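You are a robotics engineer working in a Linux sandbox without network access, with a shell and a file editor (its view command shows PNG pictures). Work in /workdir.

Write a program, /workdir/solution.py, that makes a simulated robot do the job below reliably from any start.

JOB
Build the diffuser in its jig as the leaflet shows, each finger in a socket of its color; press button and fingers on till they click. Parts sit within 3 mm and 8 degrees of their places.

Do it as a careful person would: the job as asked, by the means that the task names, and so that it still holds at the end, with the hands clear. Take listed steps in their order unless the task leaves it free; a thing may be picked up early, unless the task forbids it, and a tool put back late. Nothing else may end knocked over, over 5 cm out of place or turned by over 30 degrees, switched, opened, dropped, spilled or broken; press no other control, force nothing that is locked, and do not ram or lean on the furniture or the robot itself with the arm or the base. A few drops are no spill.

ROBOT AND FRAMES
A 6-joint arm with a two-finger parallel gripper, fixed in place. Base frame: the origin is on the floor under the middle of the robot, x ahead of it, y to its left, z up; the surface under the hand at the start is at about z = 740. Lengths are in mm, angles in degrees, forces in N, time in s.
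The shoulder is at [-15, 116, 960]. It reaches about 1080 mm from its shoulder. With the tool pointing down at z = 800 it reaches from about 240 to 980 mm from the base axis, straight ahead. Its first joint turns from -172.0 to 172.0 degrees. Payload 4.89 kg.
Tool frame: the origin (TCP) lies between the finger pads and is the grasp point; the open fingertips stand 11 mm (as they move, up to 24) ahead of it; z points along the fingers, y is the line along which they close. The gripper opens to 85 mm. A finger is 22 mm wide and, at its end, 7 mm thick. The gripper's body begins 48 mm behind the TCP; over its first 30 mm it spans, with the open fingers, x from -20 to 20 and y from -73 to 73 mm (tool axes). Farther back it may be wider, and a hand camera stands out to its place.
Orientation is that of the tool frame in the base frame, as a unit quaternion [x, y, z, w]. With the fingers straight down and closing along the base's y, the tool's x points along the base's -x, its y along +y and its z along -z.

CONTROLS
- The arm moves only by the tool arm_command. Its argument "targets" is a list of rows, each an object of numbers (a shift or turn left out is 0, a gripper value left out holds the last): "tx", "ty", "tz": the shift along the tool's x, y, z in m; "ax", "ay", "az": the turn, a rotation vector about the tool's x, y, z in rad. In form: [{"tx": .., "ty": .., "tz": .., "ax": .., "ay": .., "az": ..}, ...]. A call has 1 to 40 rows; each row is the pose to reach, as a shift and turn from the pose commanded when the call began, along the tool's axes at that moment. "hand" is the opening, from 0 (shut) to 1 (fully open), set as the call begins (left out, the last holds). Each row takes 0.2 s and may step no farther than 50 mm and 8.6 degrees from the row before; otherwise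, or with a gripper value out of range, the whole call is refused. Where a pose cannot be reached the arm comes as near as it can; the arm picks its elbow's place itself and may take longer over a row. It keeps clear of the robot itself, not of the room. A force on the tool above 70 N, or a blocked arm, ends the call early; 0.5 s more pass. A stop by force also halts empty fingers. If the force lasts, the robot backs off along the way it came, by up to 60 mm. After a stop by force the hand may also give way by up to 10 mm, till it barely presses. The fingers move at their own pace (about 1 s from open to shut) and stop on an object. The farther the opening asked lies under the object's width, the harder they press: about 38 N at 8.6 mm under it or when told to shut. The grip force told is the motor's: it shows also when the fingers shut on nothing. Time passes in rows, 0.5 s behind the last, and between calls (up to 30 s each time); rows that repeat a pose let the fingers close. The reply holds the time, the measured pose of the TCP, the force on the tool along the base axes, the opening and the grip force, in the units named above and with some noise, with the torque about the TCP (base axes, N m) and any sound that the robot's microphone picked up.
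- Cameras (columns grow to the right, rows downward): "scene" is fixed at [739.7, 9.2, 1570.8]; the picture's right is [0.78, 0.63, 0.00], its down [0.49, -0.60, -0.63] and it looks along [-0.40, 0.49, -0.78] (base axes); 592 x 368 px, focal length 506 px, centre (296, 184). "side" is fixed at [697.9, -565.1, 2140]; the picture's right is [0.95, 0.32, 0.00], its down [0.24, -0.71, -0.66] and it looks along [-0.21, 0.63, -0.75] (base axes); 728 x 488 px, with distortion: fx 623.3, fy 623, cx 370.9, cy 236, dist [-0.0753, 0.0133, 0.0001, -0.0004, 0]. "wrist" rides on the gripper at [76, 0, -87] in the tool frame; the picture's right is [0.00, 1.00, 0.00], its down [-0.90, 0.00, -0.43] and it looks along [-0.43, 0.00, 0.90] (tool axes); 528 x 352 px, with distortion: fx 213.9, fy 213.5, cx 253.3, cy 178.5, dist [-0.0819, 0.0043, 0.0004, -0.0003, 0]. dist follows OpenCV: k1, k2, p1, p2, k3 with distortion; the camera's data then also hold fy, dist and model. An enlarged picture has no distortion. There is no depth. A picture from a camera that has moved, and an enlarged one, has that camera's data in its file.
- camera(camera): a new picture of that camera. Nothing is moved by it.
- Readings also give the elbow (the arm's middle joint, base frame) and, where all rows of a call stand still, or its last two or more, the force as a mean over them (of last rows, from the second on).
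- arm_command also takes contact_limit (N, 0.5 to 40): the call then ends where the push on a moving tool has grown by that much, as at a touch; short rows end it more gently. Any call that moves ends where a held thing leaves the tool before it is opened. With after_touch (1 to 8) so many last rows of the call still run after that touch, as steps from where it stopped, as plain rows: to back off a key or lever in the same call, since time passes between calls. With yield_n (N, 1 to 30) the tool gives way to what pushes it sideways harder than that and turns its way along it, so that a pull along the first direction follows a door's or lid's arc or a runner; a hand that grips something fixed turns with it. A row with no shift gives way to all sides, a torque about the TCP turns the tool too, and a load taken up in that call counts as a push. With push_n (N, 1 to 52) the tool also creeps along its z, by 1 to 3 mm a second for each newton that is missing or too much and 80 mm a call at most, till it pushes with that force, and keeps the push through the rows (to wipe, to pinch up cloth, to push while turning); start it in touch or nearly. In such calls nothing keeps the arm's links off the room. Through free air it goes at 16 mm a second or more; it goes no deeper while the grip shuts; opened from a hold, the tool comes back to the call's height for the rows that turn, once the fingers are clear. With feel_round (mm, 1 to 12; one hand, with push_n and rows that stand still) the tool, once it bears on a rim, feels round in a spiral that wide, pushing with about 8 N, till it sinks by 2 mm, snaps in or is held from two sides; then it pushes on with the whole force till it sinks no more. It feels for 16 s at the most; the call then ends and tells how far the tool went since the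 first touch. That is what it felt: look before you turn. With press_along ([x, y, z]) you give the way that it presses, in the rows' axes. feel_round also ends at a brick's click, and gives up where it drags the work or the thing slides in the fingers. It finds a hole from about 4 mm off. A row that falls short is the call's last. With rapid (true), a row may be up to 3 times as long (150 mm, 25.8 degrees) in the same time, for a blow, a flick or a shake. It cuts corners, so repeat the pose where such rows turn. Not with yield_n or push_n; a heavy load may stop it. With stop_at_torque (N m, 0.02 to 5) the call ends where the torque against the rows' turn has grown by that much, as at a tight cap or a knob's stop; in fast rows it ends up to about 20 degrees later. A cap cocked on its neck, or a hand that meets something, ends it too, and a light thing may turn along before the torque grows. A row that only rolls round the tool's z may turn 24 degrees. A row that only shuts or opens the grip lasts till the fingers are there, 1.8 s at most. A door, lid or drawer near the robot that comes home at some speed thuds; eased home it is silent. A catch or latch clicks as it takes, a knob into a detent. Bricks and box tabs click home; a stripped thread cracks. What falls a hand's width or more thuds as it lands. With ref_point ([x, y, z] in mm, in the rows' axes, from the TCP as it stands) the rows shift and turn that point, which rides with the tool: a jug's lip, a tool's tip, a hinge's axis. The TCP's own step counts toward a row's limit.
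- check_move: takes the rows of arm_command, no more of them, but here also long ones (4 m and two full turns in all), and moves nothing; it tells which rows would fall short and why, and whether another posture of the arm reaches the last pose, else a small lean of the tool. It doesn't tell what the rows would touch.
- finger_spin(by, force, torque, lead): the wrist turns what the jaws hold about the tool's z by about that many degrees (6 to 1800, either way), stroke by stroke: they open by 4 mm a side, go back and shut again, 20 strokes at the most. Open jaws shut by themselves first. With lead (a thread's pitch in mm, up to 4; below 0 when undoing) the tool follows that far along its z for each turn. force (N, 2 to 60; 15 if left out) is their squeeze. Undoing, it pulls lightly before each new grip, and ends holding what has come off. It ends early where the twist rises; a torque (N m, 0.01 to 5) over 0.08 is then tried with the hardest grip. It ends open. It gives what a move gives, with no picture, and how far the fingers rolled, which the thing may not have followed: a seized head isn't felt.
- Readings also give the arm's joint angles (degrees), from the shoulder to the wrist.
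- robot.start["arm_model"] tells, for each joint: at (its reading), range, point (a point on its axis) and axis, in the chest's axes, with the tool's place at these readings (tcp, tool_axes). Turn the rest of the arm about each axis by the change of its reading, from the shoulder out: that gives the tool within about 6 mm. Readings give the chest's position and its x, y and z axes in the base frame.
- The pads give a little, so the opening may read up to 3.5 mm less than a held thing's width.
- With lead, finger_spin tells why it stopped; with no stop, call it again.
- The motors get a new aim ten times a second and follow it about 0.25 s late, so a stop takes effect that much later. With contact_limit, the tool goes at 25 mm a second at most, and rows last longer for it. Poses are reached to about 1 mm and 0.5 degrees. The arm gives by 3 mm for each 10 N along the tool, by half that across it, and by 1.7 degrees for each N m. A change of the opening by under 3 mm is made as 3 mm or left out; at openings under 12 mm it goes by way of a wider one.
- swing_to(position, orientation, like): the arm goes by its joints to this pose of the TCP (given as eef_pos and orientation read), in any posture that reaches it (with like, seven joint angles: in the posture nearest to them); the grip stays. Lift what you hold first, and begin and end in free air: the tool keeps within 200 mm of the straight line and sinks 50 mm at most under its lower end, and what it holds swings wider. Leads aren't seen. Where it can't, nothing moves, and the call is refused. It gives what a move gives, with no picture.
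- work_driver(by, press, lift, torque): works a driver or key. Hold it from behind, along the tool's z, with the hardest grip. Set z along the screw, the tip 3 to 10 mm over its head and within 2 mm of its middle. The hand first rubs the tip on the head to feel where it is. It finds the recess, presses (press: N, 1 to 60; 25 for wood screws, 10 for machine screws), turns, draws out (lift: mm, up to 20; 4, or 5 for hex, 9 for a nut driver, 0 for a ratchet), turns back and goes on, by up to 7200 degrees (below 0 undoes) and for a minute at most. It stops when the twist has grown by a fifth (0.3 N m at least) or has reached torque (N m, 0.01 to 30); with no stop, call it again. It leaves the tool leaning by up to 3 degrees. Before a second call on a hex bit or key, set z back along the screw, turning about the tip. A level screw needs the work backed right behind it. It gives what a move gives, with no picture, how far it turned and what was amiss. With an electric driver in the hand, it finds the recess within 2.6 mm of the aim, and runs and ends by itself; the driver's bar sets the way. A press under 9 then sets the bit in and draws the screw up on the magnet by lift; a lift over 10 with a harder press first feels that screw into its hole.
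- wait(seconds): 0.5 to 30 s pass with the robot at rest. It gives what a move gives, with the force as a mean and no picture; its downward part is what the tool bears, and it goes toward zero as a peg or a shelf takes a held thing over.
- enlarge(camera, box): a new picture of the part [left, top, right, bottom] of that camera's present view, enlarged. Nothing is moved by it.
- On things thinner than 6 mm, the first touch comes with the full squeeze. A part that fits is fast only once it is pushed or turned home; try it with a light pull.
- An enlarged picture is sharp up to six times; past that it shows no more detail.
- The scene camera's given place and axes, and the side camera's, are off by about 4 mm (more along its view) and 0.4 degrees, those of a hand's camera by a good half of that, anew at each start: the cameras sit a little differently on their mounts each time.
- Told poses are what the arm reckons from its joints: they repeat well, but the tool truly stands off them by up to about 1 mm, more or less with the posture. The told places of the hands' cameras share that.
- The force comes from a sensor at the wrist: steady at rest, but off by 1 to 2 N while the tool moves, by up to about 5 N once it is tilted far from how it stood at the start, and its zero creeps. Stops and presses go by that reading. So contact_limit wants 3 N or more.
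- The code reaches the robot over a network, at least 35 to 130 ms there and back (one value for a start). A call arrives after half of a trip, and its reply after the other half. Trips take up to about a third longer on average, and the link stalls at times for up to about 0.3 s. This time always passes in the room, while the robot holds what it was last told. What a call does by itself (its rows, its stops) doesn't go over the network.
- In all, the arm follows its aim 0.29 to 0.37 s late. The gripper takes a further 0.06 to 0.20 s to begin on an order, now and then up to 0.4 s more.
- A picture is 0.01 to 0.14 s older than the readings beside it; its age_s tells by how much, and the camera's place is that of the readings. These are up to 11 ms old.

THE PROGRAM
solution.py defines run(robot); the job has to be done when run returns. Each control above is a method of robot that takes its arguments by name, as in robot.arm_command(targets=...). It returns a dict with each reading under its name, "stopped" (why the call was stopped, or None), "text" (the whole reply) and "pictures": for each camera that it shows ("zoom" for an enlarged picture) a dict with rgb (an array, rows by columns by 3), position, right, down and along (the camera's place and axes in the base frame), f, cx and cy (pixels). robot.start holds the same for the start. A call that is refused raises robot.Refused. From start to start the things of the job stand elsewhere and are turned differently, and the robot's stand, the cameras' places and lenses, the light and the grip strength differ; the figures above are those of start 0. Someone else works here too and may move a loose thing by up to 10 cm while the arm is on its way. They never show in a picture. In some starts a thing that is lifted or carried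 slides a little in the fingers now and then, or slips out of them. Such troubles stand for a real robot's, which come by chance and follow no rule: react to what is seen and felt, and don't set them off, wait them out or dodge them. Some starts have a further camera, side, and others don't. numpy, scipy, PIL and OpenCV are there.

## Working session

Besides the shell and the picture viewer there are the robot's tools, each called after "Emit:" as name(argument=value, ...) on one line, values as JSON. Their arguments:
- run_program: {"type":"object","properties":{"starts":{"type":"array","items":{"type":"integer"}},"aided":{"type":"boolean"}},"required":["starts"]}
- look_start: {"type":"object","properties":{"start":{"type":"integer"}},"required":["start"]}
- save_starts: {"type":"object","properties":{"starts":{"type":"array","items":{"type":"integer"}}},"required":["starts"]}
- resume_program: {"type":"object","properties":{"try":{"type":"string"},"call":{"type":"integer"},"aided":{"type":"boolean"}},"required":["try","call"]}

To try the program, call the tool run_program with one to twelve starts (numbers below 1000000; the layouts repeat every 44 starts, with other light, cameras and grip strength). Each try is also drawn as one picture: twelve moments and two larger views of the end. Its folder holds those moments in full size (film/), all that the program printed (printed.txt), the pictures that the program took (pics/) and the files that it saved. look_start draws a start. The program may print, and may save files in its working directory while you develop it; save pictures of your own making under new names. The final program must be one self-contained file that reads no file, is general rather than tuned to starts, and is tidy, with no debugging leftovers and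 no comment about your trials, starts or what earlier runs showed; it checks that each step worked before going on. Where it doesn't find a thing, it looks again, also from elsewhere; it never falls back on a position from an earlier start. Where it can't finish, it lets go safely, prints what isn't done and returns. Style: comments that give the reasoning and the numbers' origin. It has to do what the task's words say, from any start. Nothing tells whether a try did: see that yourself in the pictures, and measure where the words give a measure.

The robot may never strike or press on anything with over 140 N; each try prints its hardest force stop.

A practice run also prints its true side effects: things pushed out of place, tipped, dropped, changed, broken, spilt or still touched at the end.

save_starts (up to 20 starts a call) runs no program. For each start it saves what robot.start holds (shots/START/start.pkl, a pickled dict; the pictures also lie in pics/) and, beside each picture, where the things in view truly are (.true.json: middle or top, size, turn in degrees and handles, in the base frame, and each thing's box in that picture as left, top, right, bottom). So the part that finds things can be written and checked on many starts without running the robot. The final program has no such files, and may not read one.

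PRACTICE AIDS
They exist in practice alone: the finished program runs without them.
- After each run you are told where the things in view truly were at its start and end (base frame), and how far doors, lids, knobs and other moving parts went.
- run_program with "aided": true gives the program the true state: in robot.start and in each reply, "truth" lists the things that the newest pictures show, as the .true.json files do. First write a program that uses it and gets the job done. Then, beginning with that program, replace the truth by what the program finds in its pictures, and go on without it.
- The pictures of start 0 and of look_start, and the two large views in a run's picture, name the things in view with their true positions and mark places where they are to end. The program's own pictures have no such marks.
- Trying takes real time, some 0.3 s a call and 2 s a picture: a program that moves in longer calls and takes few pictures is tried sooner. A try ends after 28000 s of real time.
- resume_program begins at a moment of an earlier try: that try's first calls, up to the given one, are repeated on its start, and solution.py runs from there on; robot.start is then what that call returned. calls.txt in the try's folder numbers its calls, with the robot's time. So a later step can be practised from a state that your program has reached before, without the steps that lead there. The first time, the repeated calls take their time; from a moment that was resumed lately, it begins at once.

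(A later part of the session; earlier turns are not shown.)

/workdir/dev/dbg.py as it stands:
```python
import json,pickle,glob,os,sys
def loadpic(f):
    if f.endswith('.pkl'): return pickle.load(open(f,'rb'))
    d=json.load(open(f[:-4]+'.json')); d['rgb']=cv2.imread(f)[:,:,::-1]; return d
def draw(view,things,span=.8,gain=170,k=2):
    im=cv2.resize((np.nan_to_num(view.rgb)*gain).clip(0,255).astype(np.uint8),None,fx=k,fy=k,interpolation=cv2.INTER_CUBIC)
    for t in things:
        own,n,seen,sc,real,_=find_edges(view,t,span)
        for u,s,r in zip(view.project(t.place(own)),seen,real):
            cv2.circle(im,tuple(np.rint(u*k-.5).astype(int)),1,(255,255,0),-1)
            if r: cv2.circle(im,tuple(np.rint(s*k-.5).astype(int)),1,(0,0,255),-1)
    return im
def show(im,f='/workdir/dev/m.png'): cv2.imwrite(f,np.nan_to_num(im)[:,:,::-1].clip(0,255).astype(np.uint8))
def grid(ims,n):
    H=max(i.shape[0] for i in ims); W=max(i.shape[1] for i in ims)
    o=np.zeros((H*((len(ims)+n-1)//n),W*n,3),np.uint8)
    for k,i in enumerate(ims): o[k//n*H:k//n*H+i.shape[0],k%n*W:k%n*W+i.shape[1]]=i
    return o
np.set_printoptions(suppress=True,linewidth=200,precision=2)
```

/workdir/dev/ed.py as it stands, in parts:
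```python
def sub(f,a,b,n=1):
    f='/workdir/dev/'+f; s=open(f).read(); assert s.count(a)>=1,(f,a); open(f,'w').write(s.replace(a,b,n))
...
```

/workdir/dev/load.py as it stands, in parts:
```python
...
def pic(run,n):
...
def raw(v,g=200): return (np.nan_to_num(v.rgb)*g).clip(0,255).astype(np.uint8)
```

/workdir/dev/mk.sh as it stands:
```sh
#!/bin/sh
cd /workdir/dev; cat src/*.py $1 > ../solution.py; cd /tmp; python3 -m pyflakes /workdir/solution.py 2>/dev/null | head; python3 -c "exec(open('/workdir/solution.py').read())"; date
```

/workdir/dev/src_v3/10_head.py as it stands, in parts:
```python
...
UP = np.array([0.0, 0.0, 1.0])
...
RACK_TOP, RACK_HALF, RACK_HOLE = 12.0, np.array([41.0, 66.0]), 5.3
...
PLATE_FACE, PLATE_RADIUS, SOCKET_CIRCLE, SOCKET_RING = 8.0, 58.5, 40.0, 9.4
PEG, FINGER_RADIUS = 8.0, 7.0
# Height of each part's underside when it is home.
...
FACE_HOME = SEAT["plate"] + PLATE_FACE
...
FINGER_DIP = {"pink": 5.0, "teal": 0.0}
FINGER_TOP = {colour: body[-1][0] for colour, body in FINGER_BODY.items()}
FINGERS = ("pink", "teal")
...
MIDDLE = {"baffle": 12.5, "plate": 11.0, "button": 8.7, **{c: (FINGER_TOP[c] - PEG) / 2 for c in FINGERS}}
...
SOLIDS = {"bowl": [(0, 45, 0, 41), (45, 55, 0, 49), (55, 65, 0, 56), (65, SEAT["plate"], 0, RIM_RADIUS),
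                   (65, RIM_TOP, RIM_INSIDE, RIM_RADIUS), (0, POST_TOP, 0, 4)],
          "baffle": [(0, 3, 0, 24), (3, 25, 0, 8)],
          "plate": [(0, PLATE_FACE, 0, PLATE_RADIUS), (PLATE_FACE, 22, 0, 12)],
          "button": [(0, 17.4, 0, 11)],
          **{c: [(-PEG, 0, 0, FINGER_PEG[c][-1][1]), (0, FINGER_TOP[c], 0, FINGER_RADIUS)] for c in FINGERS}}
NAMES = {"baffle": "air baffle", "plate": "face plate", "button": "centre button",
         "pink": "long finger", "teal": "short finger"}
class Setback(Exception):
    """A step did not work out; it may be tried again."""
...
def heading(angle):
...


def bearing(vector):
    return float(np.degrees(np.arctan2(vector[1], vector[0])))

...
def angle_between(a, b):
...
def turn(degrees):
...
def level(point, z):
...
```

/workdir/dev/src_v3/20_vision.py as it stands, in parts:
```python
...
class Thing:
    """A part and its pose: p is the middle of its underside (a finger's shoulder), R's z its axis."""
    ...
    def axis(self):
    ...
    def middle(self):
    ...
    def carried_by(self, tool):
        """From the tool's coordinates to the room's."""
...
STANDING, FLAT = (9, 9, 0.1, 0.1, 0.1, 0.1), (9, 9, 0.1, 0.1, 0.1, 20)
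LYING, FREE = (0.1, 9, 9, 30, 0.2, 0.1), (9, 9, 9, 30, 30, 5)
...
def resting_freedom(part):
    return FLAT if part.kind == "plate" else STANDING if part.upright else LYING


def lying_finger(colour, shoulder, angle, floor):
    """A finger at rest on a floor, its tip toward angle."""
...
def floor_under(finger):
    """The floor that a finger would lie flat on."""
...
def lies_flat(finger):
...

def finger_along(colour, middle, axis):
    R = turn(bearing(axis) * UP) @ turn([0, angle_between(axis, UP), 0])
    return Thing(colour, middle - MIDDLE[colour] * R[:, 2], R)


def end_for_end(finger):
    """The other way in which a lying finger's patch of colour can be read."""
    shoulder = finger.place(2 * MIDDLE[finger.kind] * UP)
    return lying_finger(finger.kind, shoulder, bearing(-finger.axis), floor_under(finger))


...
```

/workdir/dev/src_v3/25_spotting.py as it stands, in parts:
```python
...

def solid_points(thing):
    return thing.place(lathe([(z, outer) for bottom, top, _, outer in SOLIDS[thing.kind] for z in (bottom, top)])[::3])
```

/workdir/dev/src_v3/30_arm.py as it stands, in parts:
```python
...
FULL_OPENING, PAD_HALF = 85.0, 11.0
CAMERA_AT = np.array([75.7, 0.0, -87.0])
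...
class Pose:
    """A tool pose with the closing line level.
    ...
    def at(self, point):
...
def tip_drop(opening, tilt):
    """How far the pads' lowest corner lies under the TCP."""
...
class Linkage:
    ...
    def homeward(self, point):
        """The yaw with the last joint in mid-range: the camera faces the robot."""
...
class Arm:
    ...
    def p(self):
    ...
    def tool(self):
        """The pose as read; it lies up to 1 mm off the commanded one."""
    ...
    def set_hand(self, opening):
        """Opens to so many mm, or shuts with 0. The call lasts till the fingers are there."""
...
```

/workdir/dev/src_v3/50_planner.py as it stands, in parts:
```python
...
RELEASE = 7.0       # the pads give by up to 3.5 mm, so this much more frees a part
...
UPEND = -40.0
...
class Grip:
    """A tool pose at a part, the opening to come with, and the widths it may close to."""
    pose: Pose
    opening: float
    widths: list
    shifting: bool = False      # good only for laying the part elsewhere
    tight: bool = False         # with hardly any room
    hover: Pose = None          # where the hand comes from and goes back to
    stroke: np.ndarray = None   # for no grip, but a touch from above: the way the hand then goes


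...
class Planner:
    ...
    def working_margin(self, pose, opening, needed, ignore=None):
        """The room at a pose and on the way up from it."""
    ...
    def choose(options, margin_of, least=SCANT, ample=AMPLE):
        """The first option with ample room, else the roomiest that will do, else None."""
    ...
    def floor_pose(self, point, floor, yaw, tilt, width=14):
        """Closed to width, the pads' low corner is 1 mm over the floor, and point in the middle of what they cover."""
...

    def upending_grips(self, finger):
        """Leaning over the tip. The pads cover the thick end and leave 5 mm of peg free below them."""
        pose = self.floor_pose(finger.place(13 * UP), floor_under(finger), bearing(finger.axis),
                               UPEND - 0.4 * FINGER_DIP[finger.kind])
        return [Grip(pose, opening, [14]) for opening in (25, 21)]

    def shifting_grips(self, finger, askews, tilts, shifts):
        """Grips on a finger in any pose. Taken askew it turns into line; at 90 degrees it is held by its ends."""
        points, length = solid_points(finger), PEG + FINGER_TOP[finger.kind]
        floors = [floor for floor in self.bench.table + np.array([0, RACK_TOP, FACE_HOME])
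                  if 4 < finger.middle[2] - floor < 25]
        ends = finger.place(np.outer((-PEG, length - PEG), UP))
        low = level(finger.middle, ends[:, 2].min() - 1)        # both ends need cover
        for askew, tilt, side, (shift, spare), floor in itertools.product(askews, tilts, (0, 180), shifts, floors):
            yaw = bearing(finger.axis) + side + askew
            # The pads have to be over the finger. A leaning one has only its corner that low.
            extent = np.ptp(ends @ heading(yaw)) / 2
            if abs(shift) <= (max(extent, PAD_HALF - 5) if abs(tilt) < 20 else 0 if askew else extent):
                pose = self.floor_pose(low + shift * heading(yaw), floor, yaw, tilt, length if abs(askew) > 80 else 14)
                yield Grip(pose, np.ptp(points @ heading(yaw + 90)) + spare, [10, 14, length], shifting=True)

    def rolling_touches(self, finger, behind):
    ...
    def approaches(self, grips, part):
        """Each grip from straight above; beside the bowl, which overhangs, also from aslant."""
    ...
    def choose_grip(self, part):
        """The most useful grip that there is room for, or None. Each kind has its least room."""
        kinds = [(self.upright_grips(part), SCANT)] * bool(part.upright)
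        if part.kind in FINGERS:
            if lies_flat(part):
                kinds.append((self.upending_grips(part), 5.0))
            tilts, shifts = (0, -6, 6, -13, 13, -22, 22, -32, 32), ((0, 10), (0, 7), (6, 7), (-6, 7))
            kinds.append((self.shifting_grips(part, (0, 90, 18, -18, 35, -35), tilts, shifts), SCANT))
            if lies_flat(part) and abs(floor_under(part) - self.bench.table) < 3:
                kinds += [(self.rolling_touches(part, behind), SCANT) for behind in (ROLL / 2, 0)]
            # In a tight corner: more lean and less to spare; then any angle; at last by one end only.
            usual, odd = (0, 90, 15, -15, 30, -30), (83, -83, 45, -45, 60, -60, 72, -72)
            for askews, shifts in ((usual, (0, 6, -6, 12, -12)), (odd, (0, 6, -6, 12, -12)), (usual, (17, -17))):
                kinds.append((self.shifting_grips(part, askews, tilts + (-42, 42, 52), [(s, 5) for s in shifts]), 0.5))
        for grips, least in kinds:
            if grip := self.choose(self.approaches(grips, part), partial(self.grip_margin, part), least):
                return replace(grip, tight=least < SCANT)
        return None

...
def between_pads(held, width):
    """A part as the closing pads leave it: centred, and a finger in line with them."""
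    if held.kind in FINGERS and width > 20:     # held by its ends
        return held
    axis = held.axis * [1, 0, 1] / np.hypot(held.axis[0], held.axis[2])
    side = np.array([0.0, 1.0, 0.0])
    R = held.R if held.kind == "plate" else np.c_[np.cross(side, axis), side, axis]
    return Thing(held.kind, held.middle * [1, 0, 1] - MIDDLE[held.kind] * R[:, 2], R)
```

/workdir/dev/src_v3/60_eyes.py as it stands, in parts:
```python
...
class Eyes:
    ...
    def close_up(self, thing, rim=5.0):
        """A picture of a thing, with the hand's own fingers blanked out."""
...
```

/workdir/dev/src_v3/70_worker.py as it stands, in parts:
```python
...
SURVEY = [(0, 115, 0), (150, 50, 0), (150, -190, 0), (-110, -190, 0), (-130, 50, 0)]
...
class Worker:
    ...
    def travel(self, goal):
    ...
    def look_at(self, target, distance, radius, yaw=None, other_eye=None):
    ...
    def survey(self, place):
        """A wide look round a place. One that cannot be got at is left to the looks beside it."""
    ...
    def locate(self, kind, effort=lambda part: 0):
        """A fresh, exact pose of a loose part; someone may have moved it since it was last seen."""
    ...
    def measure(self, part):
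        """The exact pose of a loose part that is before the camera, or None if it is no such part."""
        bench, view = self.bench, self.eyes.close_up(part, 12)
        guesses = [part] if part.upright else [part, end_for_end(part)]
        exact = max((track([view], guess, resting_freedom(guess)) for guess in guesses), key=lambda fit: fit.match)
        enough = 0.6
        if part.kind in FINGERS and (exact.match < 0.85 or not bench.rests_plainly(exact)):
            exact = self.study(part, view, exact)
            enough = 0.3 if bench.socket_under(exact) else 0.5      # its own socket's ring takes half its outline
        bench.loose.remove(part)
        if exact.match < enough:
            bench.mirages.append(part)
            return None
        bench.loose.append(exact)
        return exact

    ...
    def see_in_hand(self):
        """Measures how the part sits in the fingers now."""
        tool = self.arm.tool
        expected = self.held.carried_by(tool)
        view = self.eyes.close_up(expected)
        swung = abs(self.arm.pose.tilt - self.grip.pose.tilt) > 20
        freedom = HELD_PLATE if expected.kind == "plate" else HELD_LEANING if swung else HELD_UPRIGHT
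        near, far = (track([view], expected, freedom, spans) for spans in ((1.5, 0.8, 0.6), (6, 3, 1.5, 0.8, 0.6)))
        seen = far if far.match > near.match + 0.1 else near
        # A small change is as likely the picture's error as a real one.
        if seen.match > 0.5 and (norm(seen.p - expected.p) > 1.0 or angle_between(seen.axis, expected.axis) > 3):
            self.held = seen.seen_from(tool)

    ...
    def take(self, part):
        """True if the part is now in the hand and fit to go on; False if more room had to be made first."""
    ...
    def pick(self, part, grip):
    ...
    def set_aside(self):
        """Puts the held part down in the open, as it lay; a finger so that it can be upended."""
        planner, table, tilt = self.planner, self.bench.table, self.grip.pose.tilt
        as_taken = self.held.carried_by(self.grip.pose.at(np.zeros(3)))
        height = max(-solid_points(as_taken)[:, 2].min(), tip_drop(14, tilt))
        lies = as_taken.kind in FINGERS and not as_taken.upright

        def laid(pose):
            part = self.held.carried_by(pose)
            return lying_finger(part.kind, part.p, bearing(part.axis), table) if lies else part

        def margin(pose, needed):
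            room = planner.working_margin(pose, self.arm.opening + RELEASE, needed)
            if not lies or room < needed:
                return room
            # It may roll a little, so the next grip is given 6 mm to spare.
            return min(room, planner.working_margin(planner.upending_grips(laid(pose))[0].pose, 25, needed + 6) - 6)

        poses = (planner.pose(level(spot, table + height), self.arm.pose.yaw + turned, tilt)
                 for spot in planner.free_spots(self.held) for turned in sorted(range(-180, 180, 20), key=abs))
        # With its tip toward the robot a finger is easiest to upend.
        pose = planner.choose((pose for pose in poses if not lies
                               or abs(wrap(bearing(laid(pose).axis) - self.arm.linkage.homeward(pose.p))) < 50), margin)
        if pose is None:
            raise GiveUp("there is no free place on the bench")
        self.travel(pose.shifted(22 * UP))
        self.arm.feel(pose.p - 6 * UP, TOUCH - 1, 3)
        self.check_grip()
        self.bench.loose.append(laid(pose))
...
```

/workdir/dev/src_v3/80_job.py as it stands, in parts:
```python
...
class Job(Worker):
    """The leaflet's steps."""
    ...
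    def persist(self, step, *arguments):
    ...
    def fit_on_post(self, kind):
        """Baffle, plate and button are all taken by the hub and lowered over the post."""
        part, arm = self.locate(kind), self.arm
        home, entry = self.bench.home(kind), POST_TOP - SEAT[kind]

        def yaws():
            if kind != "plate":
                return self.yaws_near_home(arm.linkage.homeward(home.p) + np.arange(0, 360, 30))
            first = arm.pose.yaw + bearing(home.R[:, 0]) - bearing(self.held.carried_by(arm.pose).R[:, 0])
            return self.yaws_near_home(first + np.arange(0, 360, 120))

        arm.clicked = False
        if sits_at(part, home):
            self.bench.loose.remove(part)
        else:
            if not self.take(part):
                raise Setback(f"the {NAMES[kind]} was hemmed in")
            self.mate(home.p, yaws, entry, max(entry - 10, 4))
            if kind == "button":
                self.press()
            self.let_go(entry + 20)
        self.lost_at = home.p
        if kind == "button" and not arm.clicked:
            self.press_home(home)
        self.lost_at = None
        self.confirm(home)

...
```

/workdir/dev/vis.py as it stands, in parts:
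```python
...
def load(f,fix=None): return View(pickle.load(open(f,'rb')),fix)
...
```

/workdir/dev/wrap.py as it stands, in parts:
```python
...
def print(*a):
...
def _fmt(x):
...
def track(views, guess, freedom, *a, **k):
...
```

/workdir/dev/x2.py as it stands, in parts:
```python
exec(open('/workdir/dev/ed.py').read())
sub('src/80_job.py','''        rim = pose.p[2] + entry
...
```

View /workdir/dev/m.png

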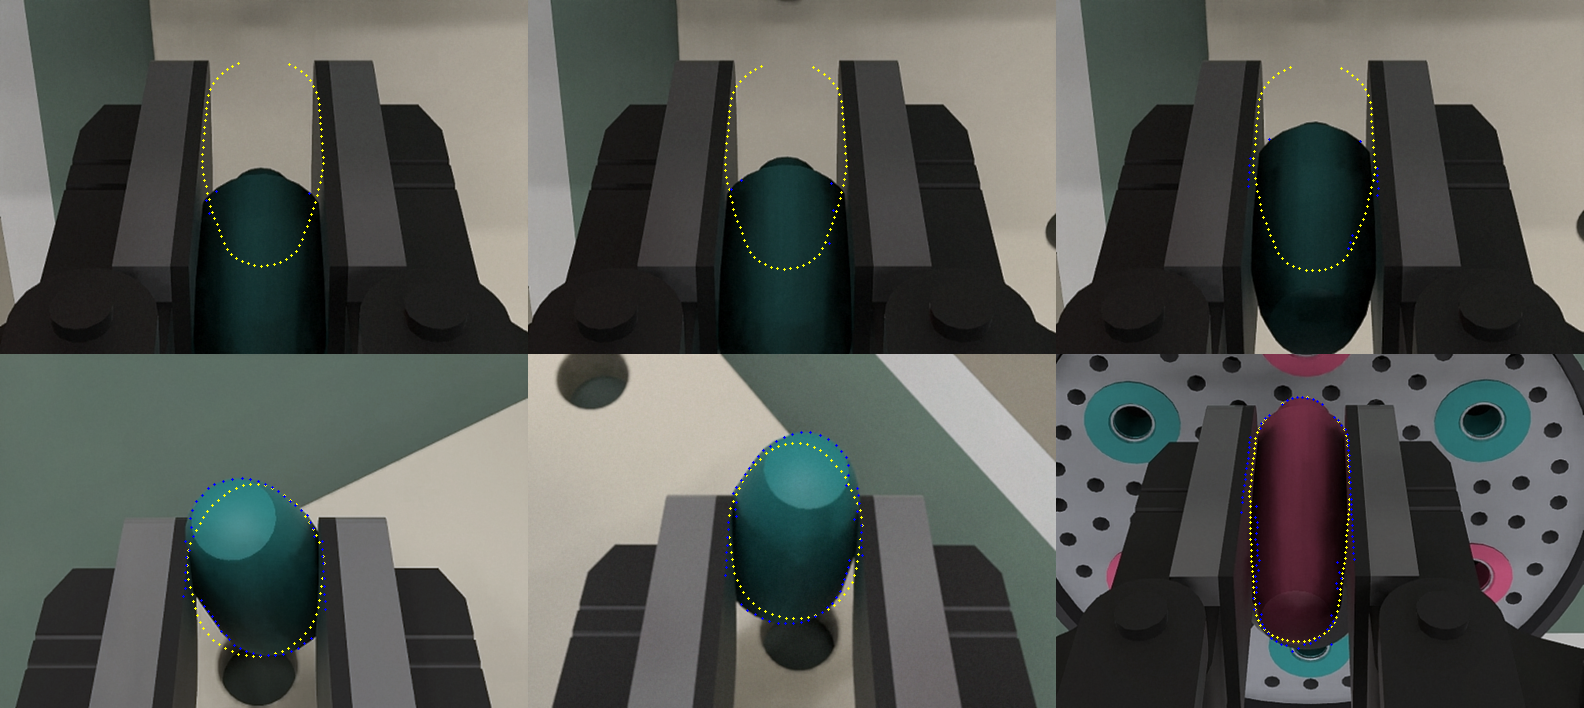

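```bash
cd /workdir/dev; cat ed.py; cat > /tmp/e.py <<'E'
exec(open('/workdir/dev/ed.py').read())
import glob,re
V,S,P,W,J=[glob.glob(f'src/{n}_*')[0] for n in (20,25,50,70,80)]
for f in glob.glob('src/*.py'):
    t=open(f).read(); open(f,'w').write(t.replace('finger_along','part_along'))
sub(V,'''def part_along(colour, middle, axis):
    R = turn(bearing(axis) * UP) @ turn([0, angle_between(axis, UP), 0])
    return Thing(colour, middle - MIDDLE[colour] * R[:, 2], R)
''','''def part_along(kind, middle, axis):
    R = turn(bearing(axis) * UP) @ turn([0, angle_between(axis, UP), 0])
    return Thing(kind, middle - MIDDLE[kind] * R[:, 2], R)
''')
sub(V,'''    return FLAT if part.kind == "plate" else STANDING if part.upright else LYING
''','''    return FLAT if part.kind == "plate" else STANDING if abs(part.axis[2]) > 0.94 else LYING
''')
sub(V,'''def end_for_end(finger):
    """The other way in which a lying finger's patch of colour can be read."""
    shoulder = finger.place(2 * MIDDLE[finger.kind] * UP)
    return lying_finger(finger.kind, shoulder, bearing(-finger.axis), floor_under(finger))
''','''def rest_poses(rough):
    """The ways in which a part that was spotted from afar may rest."""
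    if rough.kind == "button":
        floor = level(rough.middle, solid_points(rough)[:, 2].min())
        return [Thing("button", floor, np.eye(3))] + [part_along("button", floor + BUTTON_RADIUS * UP, heading(angle))
                                                      for angle in range(0, 360, 30)]
    if rough.upright:
        return [rough]
    shoulder = rough.place(2 * MIDDLE[rough.kind] * UP)     # a finger's patch of colour can be read end for end
    return [rough, lying_finger(rough.kind, shoulder, bearing(-rough.axis), floor_under(rough))]
''')
H=glob.glob('src/10_*')[0]
sub(H,'PEG, FINGER_RADIUS = 8.0, 7.0','PEG, FINGER_RADIUS, BUTTON_RADIUS = 8.0, 7.0, 11.0')
sub(H,'"button": [(0, 17.4, 0, 11)],','"button": [(0, 17.4, 0, BUTTON_RADIUS)],')
sub(W,'''        guesses = [part] if part.upright else [part, end_for_end(part)]
        exact = max((track([view], guess, resting_freedom(guess)) for guess in guesses), key=lambda fit: fit.match)
''','''        exact = max((track([view], guess, resting_freedom(guess)) for guess in rest_poses(part)),
                    key=lambda fit: fit.match)
''')
sub(W,'''        seen = far if far.match > near.match + 0.1 else near
''','''        seen = far if far.match > near.match + 0.1 else near
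        if seen.match < 0.3:        # one that has slid up behind the pads keeps the fingers as far apart as before
            raise Setback(f"the {NAMES[expected.kind]} is not seen between the pads")
''')
sub(P,'''    tight: bool = False         # with hardly any room
''','''    swing: float = 0.0          # how much more the hand leans when it lays the part there
    tight: bool = False         # with hardly any room
''')
sub(P,'''    def upending_grips(self, finger):
        """Leaning over the tip. The pads cover the thick end and leave 5 mm of peg free below them."""
        pose = self.floor_pose(finger.place(13 * UP), floor_under(finger), bearing(finger.axis),
                               UPEND - 0.4 * FINGER_DIP[finger.kind])
        return [Grip(pose, opening, [14]) for opening in (25, 21)]
''','''    def upending_grips(self, part):
        """Leaning over the top end, for a quarter turn. The pads' foremost corner ends 15 mm under their middle.

        That leaves 5 mm of a finger's peg free, and is about level with a button's underside.
        A button on its dome may be taken from any side, and comes to lie.
        """
        if part.kind in FINGERS:
            pose = self.floor_pose(part.place(13 * UP), floor_under(part), bearing(part.axis),
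                                   UPEND - 0.4 * FINGER_DIP[part.kind])
            return [Grip(pose, opening, [14]) for opening in (25, 21)]
        floor, width = solid_points(part)[:, 2].min(), 2 * BUTTON_RADIUS
        around = self.linkage.homeward(part.p) + np.array(sorted(range(-90, 91, 15), key=abs))
        return [Grip(self.floor_pose(level(part.middle, floor + BUTTON_RADIUS) + 5 * heading(yaw), floor, yaw, UPEND),
                     width + 11, [width], shifting=True, swing=90.0)
                for yaw in (around if abs(part.axis[2]) > 0.5 else [bearing(part.axis)])]
''')
sub(P,'''    def shifting_grips(self, finger, askews, tilts, shifts):
        """Grips on a finger in any pose. Taken askew it turns into line; at 90 degrees it is held by its ends."""
        points, length = solid_points(finger), PEG + FINGER_TOP[finger.kind]
        floors = [floor for floor in self.bench.table + np.array([0, RACK_TOP, FACE_HOME])
                  if 4 < finger.middle[2] - floor < 25]
        ends = finger.place(np.outer((-PEG, length - PEG), UP))
        low = level(finger.middle, ends[:, 2].min() - 1)        # both ends need cover
        for askew, tilt, side, (shift, spare), floor in itertools.product(askews, tilts, (0, 180), shifts, floors):
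            yaw = bearing(finger.axis) + side + askew
            # The pads have to be over the finger. A leaning one has only its corner that low.
            extent = np.ptp(ends @ heading(yaw)) / 2
            if abs(shift) <= (max(extent, PAD_HALF - 5) if abs(tilt) < 20 else 0 if askew else extent):
                pose = self.floor_pose(low + shift * heading(yaw), floor, yaw, tilt, length if abs(askew) > 80 else 14)
                yield Grip(pose, np.ptp(points @ heading(yaw + 90)) + spare, [10, 14, length], shifting=True)
''','''    def shifting_grips(self, part, askews, tilts, shifts):
        """On a finger or button in any pose. Taken askew it turns into line; at 90 degrees it is held by its ends."""
        points, (bottom, top, width) = solid_points(part), extents(part.kind)
        floors = [floor for floor in self.bench.table + np.array([0, RACK_TOP, FACE_HOME])
                  if 4 < part.middle[2] - floor < 25]
        ends, widths = part.place(np.outer((bottom, top), UP)), [width - 4, width, top - bottom]
        low = level(part.middle, ends[:, 2].min() - 1)          # both ends need cover
        for askew, tilt, side, (shift, spare), floor in itertools.product(askews, tilts, (0, 180), shifts, floors):
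            yaw = bearing(part.axis) + side + askew
            # The pads have to be over the part. A leaning one has only its corner that low.
            extent = np.ptp(ends @ heading(yaw)) / 2
            if abs(shift) <= (max(extent, PAD_HALF - 5) if abs(tilt) < 20 else 0 if askew else extent):
                pose = self.floor_pose(low + shift * heading(yaw), floor, yaw, tilt, widths[1 + (abs(askew) > 80)])
                yield Grip(pose, np.ptp(points @ heading(yaw + 90)) + spare, widths, shifting=True)
''')
sub(P,'''        if part.kind in FINGERS:
            if lies_flat(part):
                kinds.append((self.upending_grips(part), 5.0))
''','''        lying_flat = part.kind in FINGERS and lies_flat(part)
        toppled = part.kind == "button" and not part.upright
        if part.kind in FINGERS or toppled:
            if lying_flat or toppled:
                kinds.append((self.upending_grips(part), 5.0))
''')
sub(P,'''            if lies_flat(part) and abs(floor_under(part)''','''            if lying_flat and abs(floor_under(part)''')
sub(P,'''    if held.kind in FINGERS and width > 20:     # held by its ends
        return held
''','''    bottom, top, across = extents(held.kind)
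    if abs(held.axis[1]) > 0.5 and abs(width - (top - bottom)) < abs(width - across):     # held by its ends
        return held
''')
sub(S,'''def solid_points(thing):''','''def extents(kind):
    """A part's bottom and top along its axis, and its greatest width."""
    return SOLIDS[kind][0][0], SOLIDS[kind][-1][1], 2 * max(outer for *_, outer in SOLIDS[kind])


def solid_points(thing):''')
sub(W,'''        """Puts the held part down in the open, as it lay; a finger so that it can be upended."""
        planner, table, tilt = self.planner, self.bench.table, self.grip.pose.tilt
        as_taken = self.held.carried_by(self.grip.pose.at(np.zeros(3)))
        height = max(-solid_points(as_taken)[:, 2].min(), tip_drop(14, tilt))
        lies = as_taken.kind in FINGERS and not as_taken.upright

        def laid(pose):
            part = self.held.carried_by(pose)
            return lying_finger(part.kind, part.p, bearing(part.axis), table) if lies else part

        def margin(pose, needed):
            room = planner.working_margin(pose, self.arm.opening + RELEASE, needed)
            if not lies or room < needed:
                return room
            # It may roll a little, so the next grip is given 6 mm to spare.
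            return min(room, planner.working_margin(planner.upending_grips(laid(pose))[0].pose, 25, needed + 6) - 6)
''','''        """Puts the held part down in the open; one that will not stand, so that it can be upended."""
        planner, table, tilt = self.planner, self.bench.table, self.grip.pose.tilt + self.grip.swing
        hanging = self.held.carried_by(Pose(np.zeros(3), 0.0, tilt))
        height = max(-solid_points(hanging)[:, 2].min(), tip_drop(14, tilt))
        lies = not hanging.upright

        def laid(pose):
            part = self.held.carried_by(pose)
            if lies and part.kind in FINGERS:
                return lying_finger(part.kind, part.p, bearing(part.axis), table)
            return replace(part, p=part.p + (table - solid_points(part)[:, 2].min()) * UP)

        def margin(pose, needed):
            room = planner.working_margin(pose, self.arm.opening + RELEASE, needed)
            if not lies or room < needed:
                return room
            again = planner.upending_grips(laid(pose))[0]       # it may roll a little, so this is given 6 mm to spare
            return min(room, planner.working_margin(again.pose, again.opening, needed + 6) - 6)
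''')
sub(W,"# With its tip toward the robot a finger is easiest to upend.","# With its top toward the robot it is easiest to upend.")
sub(J,'''raise Setback(f"the {NAMES[kind]} was hemmed in")''','''raise Setback(f"the {NAMES[kind]} first had to be freed or turned over")''')
E
python3 /tmp/e.py; grep -n "end_for_end" src/*.py
cat > x3.py <<'E'


# ---- development only: turn the button over and take pictures
def _flip(self):
    self.persist(self.find_station); self.persist(self.find_leaflet)
    for place in self.bench.station.place(np.array(SURVEY)): self.survey(place)
    def true():
        return [(x['centre'], x['tilt'], x['yaw']) for x in _S['truth'] if x['name'] == 'center button']
    def turn_over(part):
        fake = part if abs(part.axis[2]) > .5 else part_along('button', part.middle, -part.axis)
        self.bench.loose[self.bench.loose.index(part)] = fake
        grip = self.planner.choose(self.planner.approaches(self.planner.upending_grips(fake), fake), partial(self.planner.grip_margin, fake), 5.0)
        self.arm.set_hand(grip.opening); self.travel(grip.hover)
        self.has_moved = lambda p: False
        self.pick(fake, grip); del self.has_moved
        if fake is part: self.held = part_along('button', self.held.middle, -self.held.axis)
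        self.set_aside()
    for k in range(2):
        part = self.locate('button'); print('pose', _fmt(part), true())
        if k: 
            turn_over(part)
        else:
            turn_over(part)
    for k in range(5):
        part = self.locate('button'); print('pose', _fmt(part), true())
        if k == 0:
            self.look_at(part.middle, 160, 15); self.eyes.close_up(part)
            self.look_at(part.middle, 160, 15, other_eye=self.arm.tool.place(CAMERA_AT)); self.eyes.close_up(part)
            if part.upright and true()[0][1] > 150:
                fake = part_along('button', part.middle, -UP); self.bench.loose[self.bench.loose.index(part)] = part = fake
        if part.upright: break
        self.take(part)
Job.build = _flip
E
cat wrap.py x3.py > w5.py; ./mk.sh w5.py
```

```text
def sub(f,a,b,n=1):
    f='/workdir/dev/'+f; s=open(f).read(); assert s.count(a)>=1,(f,a); open(f,'w').write(s.replace(a,b,n))
def cut(f,a,b,new):
    f='/workdir/dev/'+f; s=open(f).read(); i=s.index(a); j=s.index(b,i); open(f,'w').write(s[:i]+new+s[j:])
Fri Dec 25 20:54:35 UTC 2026
```

Emit:
run_program(starts=[42,3,17], aided=true)

```text
start 42: the program ran to its end; ended at 125 s after 67 calls; force stops 0; side effects: none; picture: runs/039_start42/film.png
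truly, at the start (base frame, mm): air baffle middle [311.0, 620.0, 752.0], turned 146.0 degrees; face plate middle [370.0, 766.0, 751.0], turned -41.0 degrees; center button middle [305.0, 449.0, 749.0], turned 180.0 degrees; long finger middle [347.0, 381.0, 747.0], turned -144.0 degrees; long finger middle [405.0, 488.0, 747.0], turned -85.0 degrees; long finger middle [309.0, 528.0, 747.0], turned -121.0 degrees; short finger middle [623.0, 488.0, 747.0], turned -173.0 degrees; short finger middle [463.0, 370.0, 747.0], turned 134.0 degrees; short finger middle [615.0, 552.0, 747.0], turned -103.0 degrees; diffuser bowl middle [456.0, 626.0, 796.0], turned -45.0 degrees; red gift box lid flap middle [450.0, 293.0, 741.0], turned to -0.0 degrees (shut 90.0, open 0.0); red gift box right lid wing middle [584.0, 311.0, 741.0], turned to 0.0 degrees (shut 90.0, open 0.0); red gift box lid middle [510.0, 232.0, 741.0], turned to -0.0 degrees (shut 90.0, open 0.0); folding brush middle [695.0, 342.0, 750.0], turned -42.0 degrees; red gift box left lid wing middle [432.0, 158.0, 741.0], turned to 0.0 degrees (shut 90.0, open 0.0); red gift box right back ear middle [661.0, 252.0, 741.0], turned to 0.0 degrees (shut 90.0, open 0.0)
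truly, at the end (base frame, mm): air baffle middle [311.0, 620.0, 752.0], turned 146.0 degrees; face plate middle [370.0, 766.0, 751.0], turned -41.0 degrees; center button middle [270.0, 437.0, 749.0], turned 105.0 degrees; long finger middle [347.0, 381.0, 747.0], turned -144.0 degrees; long finger middle [405.0, 488.0, 747.0], turned -85.0 degrees; long finger middle [309.0, 528.0, 747.0], turned -121.0 degrees; short finger middle [623.0, 488.0, 747.0], turned -173.0 degrees; short finger middle [463.0, 370.0, 747.0], turned 134.0 degrees; short finger middle [615.0, 552.0, 747.0], turned -103.0 degrees; diffuser bowl middle [456.0, 626.0, 796.0], turned -45.0 degrees; red gift box lid flap middle [450.0, 293.0, 741.0], turned to -0.0 degrees (shut 90.0, open 0.0); lamp lens middle [179.0, 722.0, 753.0], turned -45.0 degrees; medium roller middle [229.0, 773.0, 771.0], turned -45.0 degrees; red gift box lid middle [510.0, 232.0, 741.0], turned to -0.0 degrees (shut 90.0, open 0.0); red gift box right lid wing middle [584.0, 311.0, 741.0], turned to 0.0 degrees (shut 90.0, open 0.0); red gift box left lid wing middle [432.0, 158.0, 741.0], turned to 0.0 degrees (shut 90.0, open 0.0)
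truly, parts that move: red gift box lid flap turns from 90 (shut) to 0 (open) degrees: -0 at the start, -0 to -0 on the way, -0 at the end; red gift box right lid wing turns from 90 (shut) to 0 (open) degrees: 0 at the start, 0 to 0 on the way, 0 at the end; red gift box lid turns from 90 (shut) to 0 (open) degrees: -0 at the start, -0 to -0 on the way, -0 at the end; red gift box left lid wing turns from 90 (shut) to 0 (open) degrees: 0 at the start, 0 to 0 on the way, 0 at the end; red gift box right back ear turns from 90 (shut) to 0 (open) degrees: 0 at the start, 0 to 0 on the way, 0 at the end; red gift box back wall turns from 90 (shut) to 0 (open) degrees: -0 at the start, -0 to -0 on the way, -0 at the end
31 pose <button [305.22 448.7  739.69] ax[-0.  0.  1.] x-0 m0.83> [([305.0, 449.0, 749.0], 0, 180.0)]
43 pose <button [263.99 427.1  750.69] ax[0.6 0.8 0. ] x45 m0.85> [([269.0, 434.0, 751.0], 90, 143.0)]
55 pose <button [270.97 437.58 739.69] ax[-0. -0.  1.] x-0 m0.76> [([270.0, 437.0, 749.0], 180, 105.0)]
66 Stopped: the fingers did not close on the centre button. Not fitted: air baffle, face plate, centre button, long finger, long finger, long finger, short finger, short finger, short finger.

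start 3: the program ran to its end; ended at 163 s after 91 calls; force stops 0; side effects: none; picture: runs/039_start3/film.png
truly, at the start (base frame, mm): air baffle middle [216.0, 449.0, 752.0], turned -164.0 degrees; face plate middle [358.0, 697.0, 751.0], turned -139.0 degrees; center button middle [317.0, 474.0, 749.0], turned 8.0 degrees; long finger middle [540.0, 330.0, 747.0], turned 176.0 degrees; long finger middle [394.0, 470.0, 747.0], turned 150.0 degrees; long finger middle [412.0, 362.0, 747.0], turned -175.0 degrees; short finger middle [480.0, 354.0, 747.0], turned -42.0 degrees; short finger middle [326.0, 602.0, 747.0], turned -46.0 degrees; short finger middle [323.0, 549.0, 747.0], turned 108.0 degrees; diffuser bowl middle [456.0, 555.0, 796.0], turned -45.0 degrees; medium roller middle [229.0, 703.0, 771.0], turned -45.0 degrees; lamp lens middle [179.0, 652.0, 753.0], turned -45.0 degrees; large roller middle [280.0, 753.0, 771.0], turned -45.0 degrees; small roller middle [186.0, 746.0, 771.0], turned -45.0 degrees; heat dial middle [135.0, 695.0, 748.0], turned -5.0 degrees; large roller middle [237.0, 797.0, 771.0], turned -45.0 degrees
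truly, at the end (base frame, mm): air baffle middle [216.0, 449.0, 752.0], turned -164.0 degrees; face plate middle [358.0, 697.0, 751.0], turned -139.0 degrees; center button middle [296.0, 396.0, 749.0], turned -7.0 degrees; long finger middle [540.0, 330.0, 747.0], turned 176.0 degrees; long finger middle [394.0, 470.0, 747.0], turned 150.0 degrees; long finger middle [412.0, 362.0, 747.0], turned -175.0 degrees; short finger middle [480.0, 354.0, 747.0], turned -42.0 degrees; short finger middle [326.0, 602.0, 747.0], turned -46.0 degrees; short finger middle [323.0, 549.0, 747.0], turned 108.0 degrees; diffuser bowl middle [456.0, 555.0, 796.0], turned -45.0 degrees; red gift box lid flap middle [450.0, 222.0, 741.0], turned to -0.0 degrees (shut 90.0, open 0.0); lamp lens middle [179.0, 652.0, 753.0], turned -45.0 degrees; medium roller middle [229.0, 703.0, 771.0], turned -45.0 degrees; red gift box lid middle [510.0, 162.0, 741.0], turned to -0.0 degrees (shut 90.0, open 0.0); red gift box right lid wing middle [584.0, 240.0, 741.0], turned to 0.0 degrees (shut 90.0, open 0.0); red gift box left lid wing middle [432.0, 87.0, 741.0], turned to 0.0 degrees (shut 90.0, open 0.0)
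truly, parts that move: red gift box right lid wing turns from 90 (shut) to 0 (open) degrees: 0 at the start, 0 to 0 on the way, 0 at the end; red gift box lid flap turns from 90 (shut) to 0 (open) degrees: -0 at the start, -0 to -0 on the way, -0 at the end; red gift box right back ear turns from 90 (shut) to 0 (open) degrees: 0 at the start, 0 to 0 on the way, 0 at the end; red gift box lid turns from 90 (shut) to 0 (open) degrees: -0 at the start, -0 to -0 on the way, -0 at the end; red gift box back wall turns from 90 (shut) to 0 (open) degrees: -0 at the start, -0 to -0 on the way, -0 at the end; red gift box left lid wing turns from 90 (shut) to 0 (open) degrees: 0 at the start, 0 to 0 on the way, 0 at the end
31 pose <button [316.59 474.6  740.26] ax[0. 0. 1.] x-0 m0.85> [([317.0, 474.0, 749.0], 0, 8.0)]
46 pose <button [285.21 391.07 751.24] ax[0.83 0.55 0.  ] x21 m0.75> [([293.0, 395.0, 751.0], 88, -55.0)]
58 pose <button [295.49 398.57 740.26] ax[0. 0. 1.] x-0 m0.74> [([295.0, 397.0, 749.0], 180, -102.0)]
77 pose <button [300.56 401.09 751.25] ax[-0.8  -0.61  0.  ] x-145 m1.00> [([293.0, 395.0, 751.0], 88, -51.0)]
90 pose <button [295.89 397.12 740.26] ax[0. 0. 1.] x0 m0.91> [([296.0, 396.0, 749.0], 0, -7.0)]

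start 17: the program ran to its end; ended at 199 s after 110 calls; force stops 0; side effects: none; picture: runs/039_start17/film.png
truly, at the start (base frame, mm): air baffle middle [347.0, 383.0, 752.0], turned 173.0 degrees; face plate middle [299.0, 671.0, 751.0], turned -48.0 degrees; center button middle [400.0, 739.0, 749.0], turned -132.0 degrees; long finger middle [368.0, 493.0, 747.0], turned -103.0 degrees; long finger middle [701.0, 523.0, 747.0], turned -36.0 degrees; long finger middle [631.0, 630.0, 747.0], turned 53.0 degrees; short finger middle [631.0, 429.0, 747.0], turned 30.0 degrees; short finger middle [523.0, 715.0, 747.0], turned -22.0 degrees; short finger middle [467.0, 404.0, 747.0], turned 89.0 degrees; red gift box lid middle [510.0, 232.0, 741.0], turned to -0.0 degrees (shut 90.0, open 0.0); red gift box lid flap middle [450.0, 293.0, 741.0], turned to -0.0 degrees (shut 90.0, open 0.0); red gift box right lid wing middle [584.0, 311.0, 741.0], turned to 0.0 degrees (shut 90.0, open 0.0); red gift box back wall middle [574.0, 169.0, 741.0], turned to -0.0 degrees (shut 90.0, open 0.0); red gift box left lid wing middle [432.0, 158.0, 741.0], turned to 0.0 degrees (shut 90.0, open 0.0); red gift box right back ear middle [661.0, 252.0, 741.0], turned to 0.0 degrees (shut 90.0, open 0.0); red gift box left back ear middle [491.0, 82.0, 741.0], turned to 0.0 degrees (shut 90.0, open 0.0)
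truly, at the end (base frame, mm): air baffle middle [347.0, 383.0, 752.0], turned 173.0 degrees; face plate middle [299.0, 671.0, 751.0], turned -48.0 degrees; center button middle [269.0, 490.0, 749.0], turned -43.0 degrees; long finger middle [368.0, 493.0, 747.0], turned -103.0 degrees; long finger middle [701.0, 523.0, 747.0], turned -36.0 degrees; long finger middle [631.0, 630.0, 747.0], turned 53.0 degrees; short finger middle [631.0, 429.0, 747.0], turned 30.0 degrees; short finger middle [523.0, 715.0, 747.0], turned -22.0 degrees; short finger middle [467.0, 404.0, 747.0], turned 89.0 degrees; diffuser bowl middle [456.0, 626.0, 796.0], turned -45.0 degrees; red gift box lid flap middle [450.0, 293.0, 741.0], turned to -0.0 degrees (shut 90.0, open 0.0); lamp lens middle [179.0, 722.0, 753.0], turned -45.0 degrees; medium roller middle [229.0, 773.0, 771.0], turned -45.0 degrees; red gift box lid middle [510.0, 232.0, 741.0], turned to -0.0 degrees (shut 90.0, open 0.0); red gift box right lid wing middle [584.0, 311.0, 741.0], turned to 0.0 degrees (shut 90.0, open 0.0); red gift box left lid wing middle [432.0, 158.0, 741.0], turned to 0.0 degrees (shut 90.0, open 0.0)
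truly, parts that move: red gift box lid turns from 90 (shut) to 0 (open) degrees: -0 at the start, -0 to -0 on the way, -0 at the end; red gift box lid flap turns from 90 (shut) to 0 (open) degrees: -0 at the start, -0 to -0 on the way, -0 at the end; red gift box right lid wing turns from 90 (shut) to 0 (open) degrees: 0 at the start, 0 to 0 on the way, 0 at the end; red gift box back wall turns from 90 (shut) to 0 (open) degrees: -0 at the start, -0 to -0 on the way, -0 at the end; red gift box left lid wing turns from 90 (shut) to 0 (open) degrees: 0 at the start, 0 to 0 on the way, 0 at the end; red gift box right back ear turns from 90 (shut) to 0 (open) degrees: 0 at the start, 0 to 0 on the way, 0 at the end; red gift box left back ear turns from 90 (shut) to 0 (open) degrees: 0 at the start, 0 to 0 on the way, 0 at the end
31 pose <button [400.12 739.3  740.03] ax[0. 0. 1.] x-0 m0.83> [([400.0, 739.0, 749.0], 0, -132.0)]
54 pose <button [253.58 494.01 751.02] ax[0.89 0.46 0.  ] x17 m0.91> [([262.0, 498.0, 751.0], 90, -62.0)]
68 pose <button [265.26 503.7  740.03] ax[-0. -0.  1.] x-0 m0.78> [([264.0, 503.0, 749.0], 180, -6.0)]
95 pose <button [272.55 499.47 751.02] ax[-0.52 -0.86 -0.  ] x48 m0.98> [([268.0, 492.0, 751.0], 90, -31.0)]
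109 pose <button [269.37 489.94 740.03] ax[-0.  0.  1.] x-0 m0.81> [([269.0, 490.0, 749.0], 0, -43.0)]
```

```bash
cd /workdir/dev; ./lg 039_start42 54 67 200 | grep -v track; ./lg 039_start3 56 70 200 | grep -v track; ./lg 039_start42 53 55 170 | head -20; cat > t28.py <<'E'
exec(open('/workdir/dev/load.py').read())
ims=[]
for run,n0 in (('039_start42',55),('039_start3',58),('039_start17',68)):
    ns=sorted(int(f[-7:-4]) for f in glob.glob(f'/workdir/runs/{run}/p[0-9]*.pkl'))
    for n in [n for n in ns if n>=n0][:4]:
        ims.append(raw(pic(run,n),300)[:,64:464])
show(grid(ims,4))
E
python3 t28.py
```

```text
[ 54 99.1] loose [('teal', 215, 20), ('teal', 165, 62), ('baffle', 114, -57), ('baffle', -99, -107), ('plate', -159, 39), ('pink', 61, -135), ('pink', -36, -172), ('teal', 185, -176), ('pink', 96, -25
[ 55 99.1] PRINT pose <button [270.97 437.58 739.69] ax[-0. -0. 1.] x-0 m0.76> [([270.0, 437.0, 749.0], 180, 105.0)]
[ 59 104.9] take <button [270.97 437.58 757.09] ax[-0. -0. -1.] x0 m0.00>
[ 60 104.9] . {'hand': np.float64(0.32)} [300.7, 512.8, 783.9] F [-0.1, -0.1, -1.3] w 28.8 0.2 []
[ 61 115.6] pick <button [270.97 437.58 757.09] ax[-0. -0. -1.] x0 m0.00> G(P([294.82 437.58 765.57] 180 -6.0) open 27 shift TIGHT None way [ 0. 0. 31.])
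[ 63 115.6] . {'contact_limit': 5.0} [294.8, 438.0, 765.4] F [0.0, 0.1, 0.6] w 28.8 0.0 []
[ 64 117.8] . {'hand': 0.0} [294.8, 438.0, 765.5] F [-0.2, 0.0, 0.7] w 0.0 31.5 []
[ 65 119.1] . {'hand': np.float64(0.32)} [294.8, 438.0, 765.5] F [-0.3, 0.0, 0.7] w 26.7 0.1 []
[ 66 122.1] PRINT Stopped: the fingers did not close on the centre button. Not fitted: air baffle, face plate, centre button, long finger, long finger, long finger, short finger, short finger, short f
[ 67 125.0] ratios []
[ 57 100.6] loose [('pink', 217, -100), ('teal', 158, -126), ('baffle', 113, -105), ('baffle', 115, -57), ('plate', -170, 32), ('teal', -125, -58), ('pink', 16, -104), ('teal', -91, -98), ('pink', 104
[ 58 100.6] PRINT pose <button [295.49 398.57 740.26] ax[0. 0. 1.] x-0 m0.74> [([295.0, 397.0, 749.0], 180, -102.0)]
[ 62 106.5] take <button [295.49 398.57 757.66] ax[-0. -0. -1.] x0 m0.00>
[ 63 106.5] . {'hand': 0.39} [372.0, 423.6, 784.9] F [-0.3, -0.5, 0.7] w 32.7 0.1 []
[ 64 112.3] pick <button [295.49 398.57 757.66] ax[-0. -0. -1.] x0 m0.00> G(P([284.37 390.37 766.78] 216 -40.0) open 33 shift None way [ 0. 0. 30.])
[ 66 112.3] . {'contact_limit': 5.0} [284.9, 390.2, 767.8] F [1.2, 1.4, 1.0] w 32.7 0.1 []
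[ 69 116.6] . {'hand': 0.0} [284.7, 390.1, 767.6] F [1.0, 1.7, 0.5] w 21.6 25.4 []
[ 70 119.6] set_aside
[ 54 99.1] loose [('teal', 215, 20), ('teal', 165, 62), ('baffle', 114, -57), ('baffle', -99, -107), ('plate', -159, 39), ('pink', 61, -135), ('pink', -36, -172), ('teal'
[ 55 99.1] track <button [270.97 437.58 739.69] ax[-0. -0. 1.] x-0 m0.76> d [ 0.1 -1.2 -0. ] dax [-0. -0.] true-own [-1. -0.6 0.6] tilt 180 yaw 105.0
[ 55 99.1] track <button [261.01 437.27 750.7 ] ax[ 1. 0.03 -0. ] x-179 m0.53> d [-0. -1.5 -1.2] dax [0. 0.03] true-own [ 0.3 -0.5 -1.7] tilt 180 yaw 105.0
[ 55 99.1] track <button [263.66 433.42 750.69] ax[ 0.86 0.5 -0. ] x-151 m0.38> d [ 0. -1. -0.3] dax [0. 0.] true-own [-1.2 -0.8 -1.7] tilt 180 yaw 105.0
[ 55 99.1] track <button [266.52 429.42 750.69] ax[ 0.48 0.88 -0. ] x-122 m0.45> d [-0. -0.9 -1.6] dax [0. 0.03] true-own [-0.7 -0.1 -1.7] tilt 180 yaw 105.0
[ 55 99.1] track <button [271.15 427.9 750.7 ] ax[-0.03 1. -0. ] x-90 m0.48> d [-0. -0.3 -2.2] dax [0. 0.03] true-own [-0.9 0.4 -1.7] tilt 180 yaw 105.0
[ 55 99.1] track <button [274.35 431.47 750.69] ax[-0.48 0.88 -0. ] x-61 m0.33> d [-0. 0.7 0.6] dax [ 0. -0.02] true-own [-0.1 -2.1 -1.7] tilt 180 yaw 105.0
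[ 55 99.1] track <button [278.77 431.99 750.69] ax[-0.81 0.59 -0. ] x-32 m0.43> d [ 0. 1.9 -1.5] dax [ 0. -0.1] true-own [-1.7 -0.1 -1.7] tilt 180 yaw 105.0
[ 55 99.1] track <button [280.63 437.59 750.69] ax[-1. 0.01 0. ] x160 m0.41> d [ 0. 1.2 -1. ] dax [-0. -0.01] true-own [-1.9 -0.6 -1.7] tilt 180 yaw 105.0
[ 55 99.1] track <button [277.94 443.17 750.69] ax[-0.78 -0.62 0. ] x-145 m0.46> d [ 0. -0.3 0.4] dax [-0. 0.15] true-own [-1.1 -0.7 -1.7] tilt 180 yaw 105.0
[ 55 99.1] track <button [275.46 445.28 750.69] ax[-0.52 -0.86 -0. ] x63 m0.42> d [0. 0.7 0.8] dax [ 0. -0.02] true-own [-1. -0.8 -1.7] tilt 180 yaw 105.0
[ 55 99.1] track <button [271.33 446.77 750.69] ax[-0.04 -1. -0. ] x90 m0.47> d [0. 0.4 0.7] dax [ 0. -0.04] true-own [-1. -1.1 -1.7] tilt 180 yaw 105.0
[ 55 99.1] track <button [267.09 446.47 750.69] ax[ 0.4 -0.91 -0. ] x107 m0.44> d [0. 0.5 0.2] dax [ 0. -0.11] true-own [-0.6 -1.5 -1.7] tilt 180 yaw 105.0
[ 55 99.1] track <button [262.2 443.11 750.7 ] ax[ 0.85 -0.53 0. ] x-31 m0.40> d [-0. -0.6 -1. ] dax [-0. -0.04] true-own [ 0.4 -1.5 -1.7] tilt 180 yaw 105.0
[ 55 99.1] PRINT pose <button [270.97 437.58 739.69] ax[-0. -0. 1.] x-0 m0.76> [([270.0, 437.0, 749.0], 180, 105.0)]
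```

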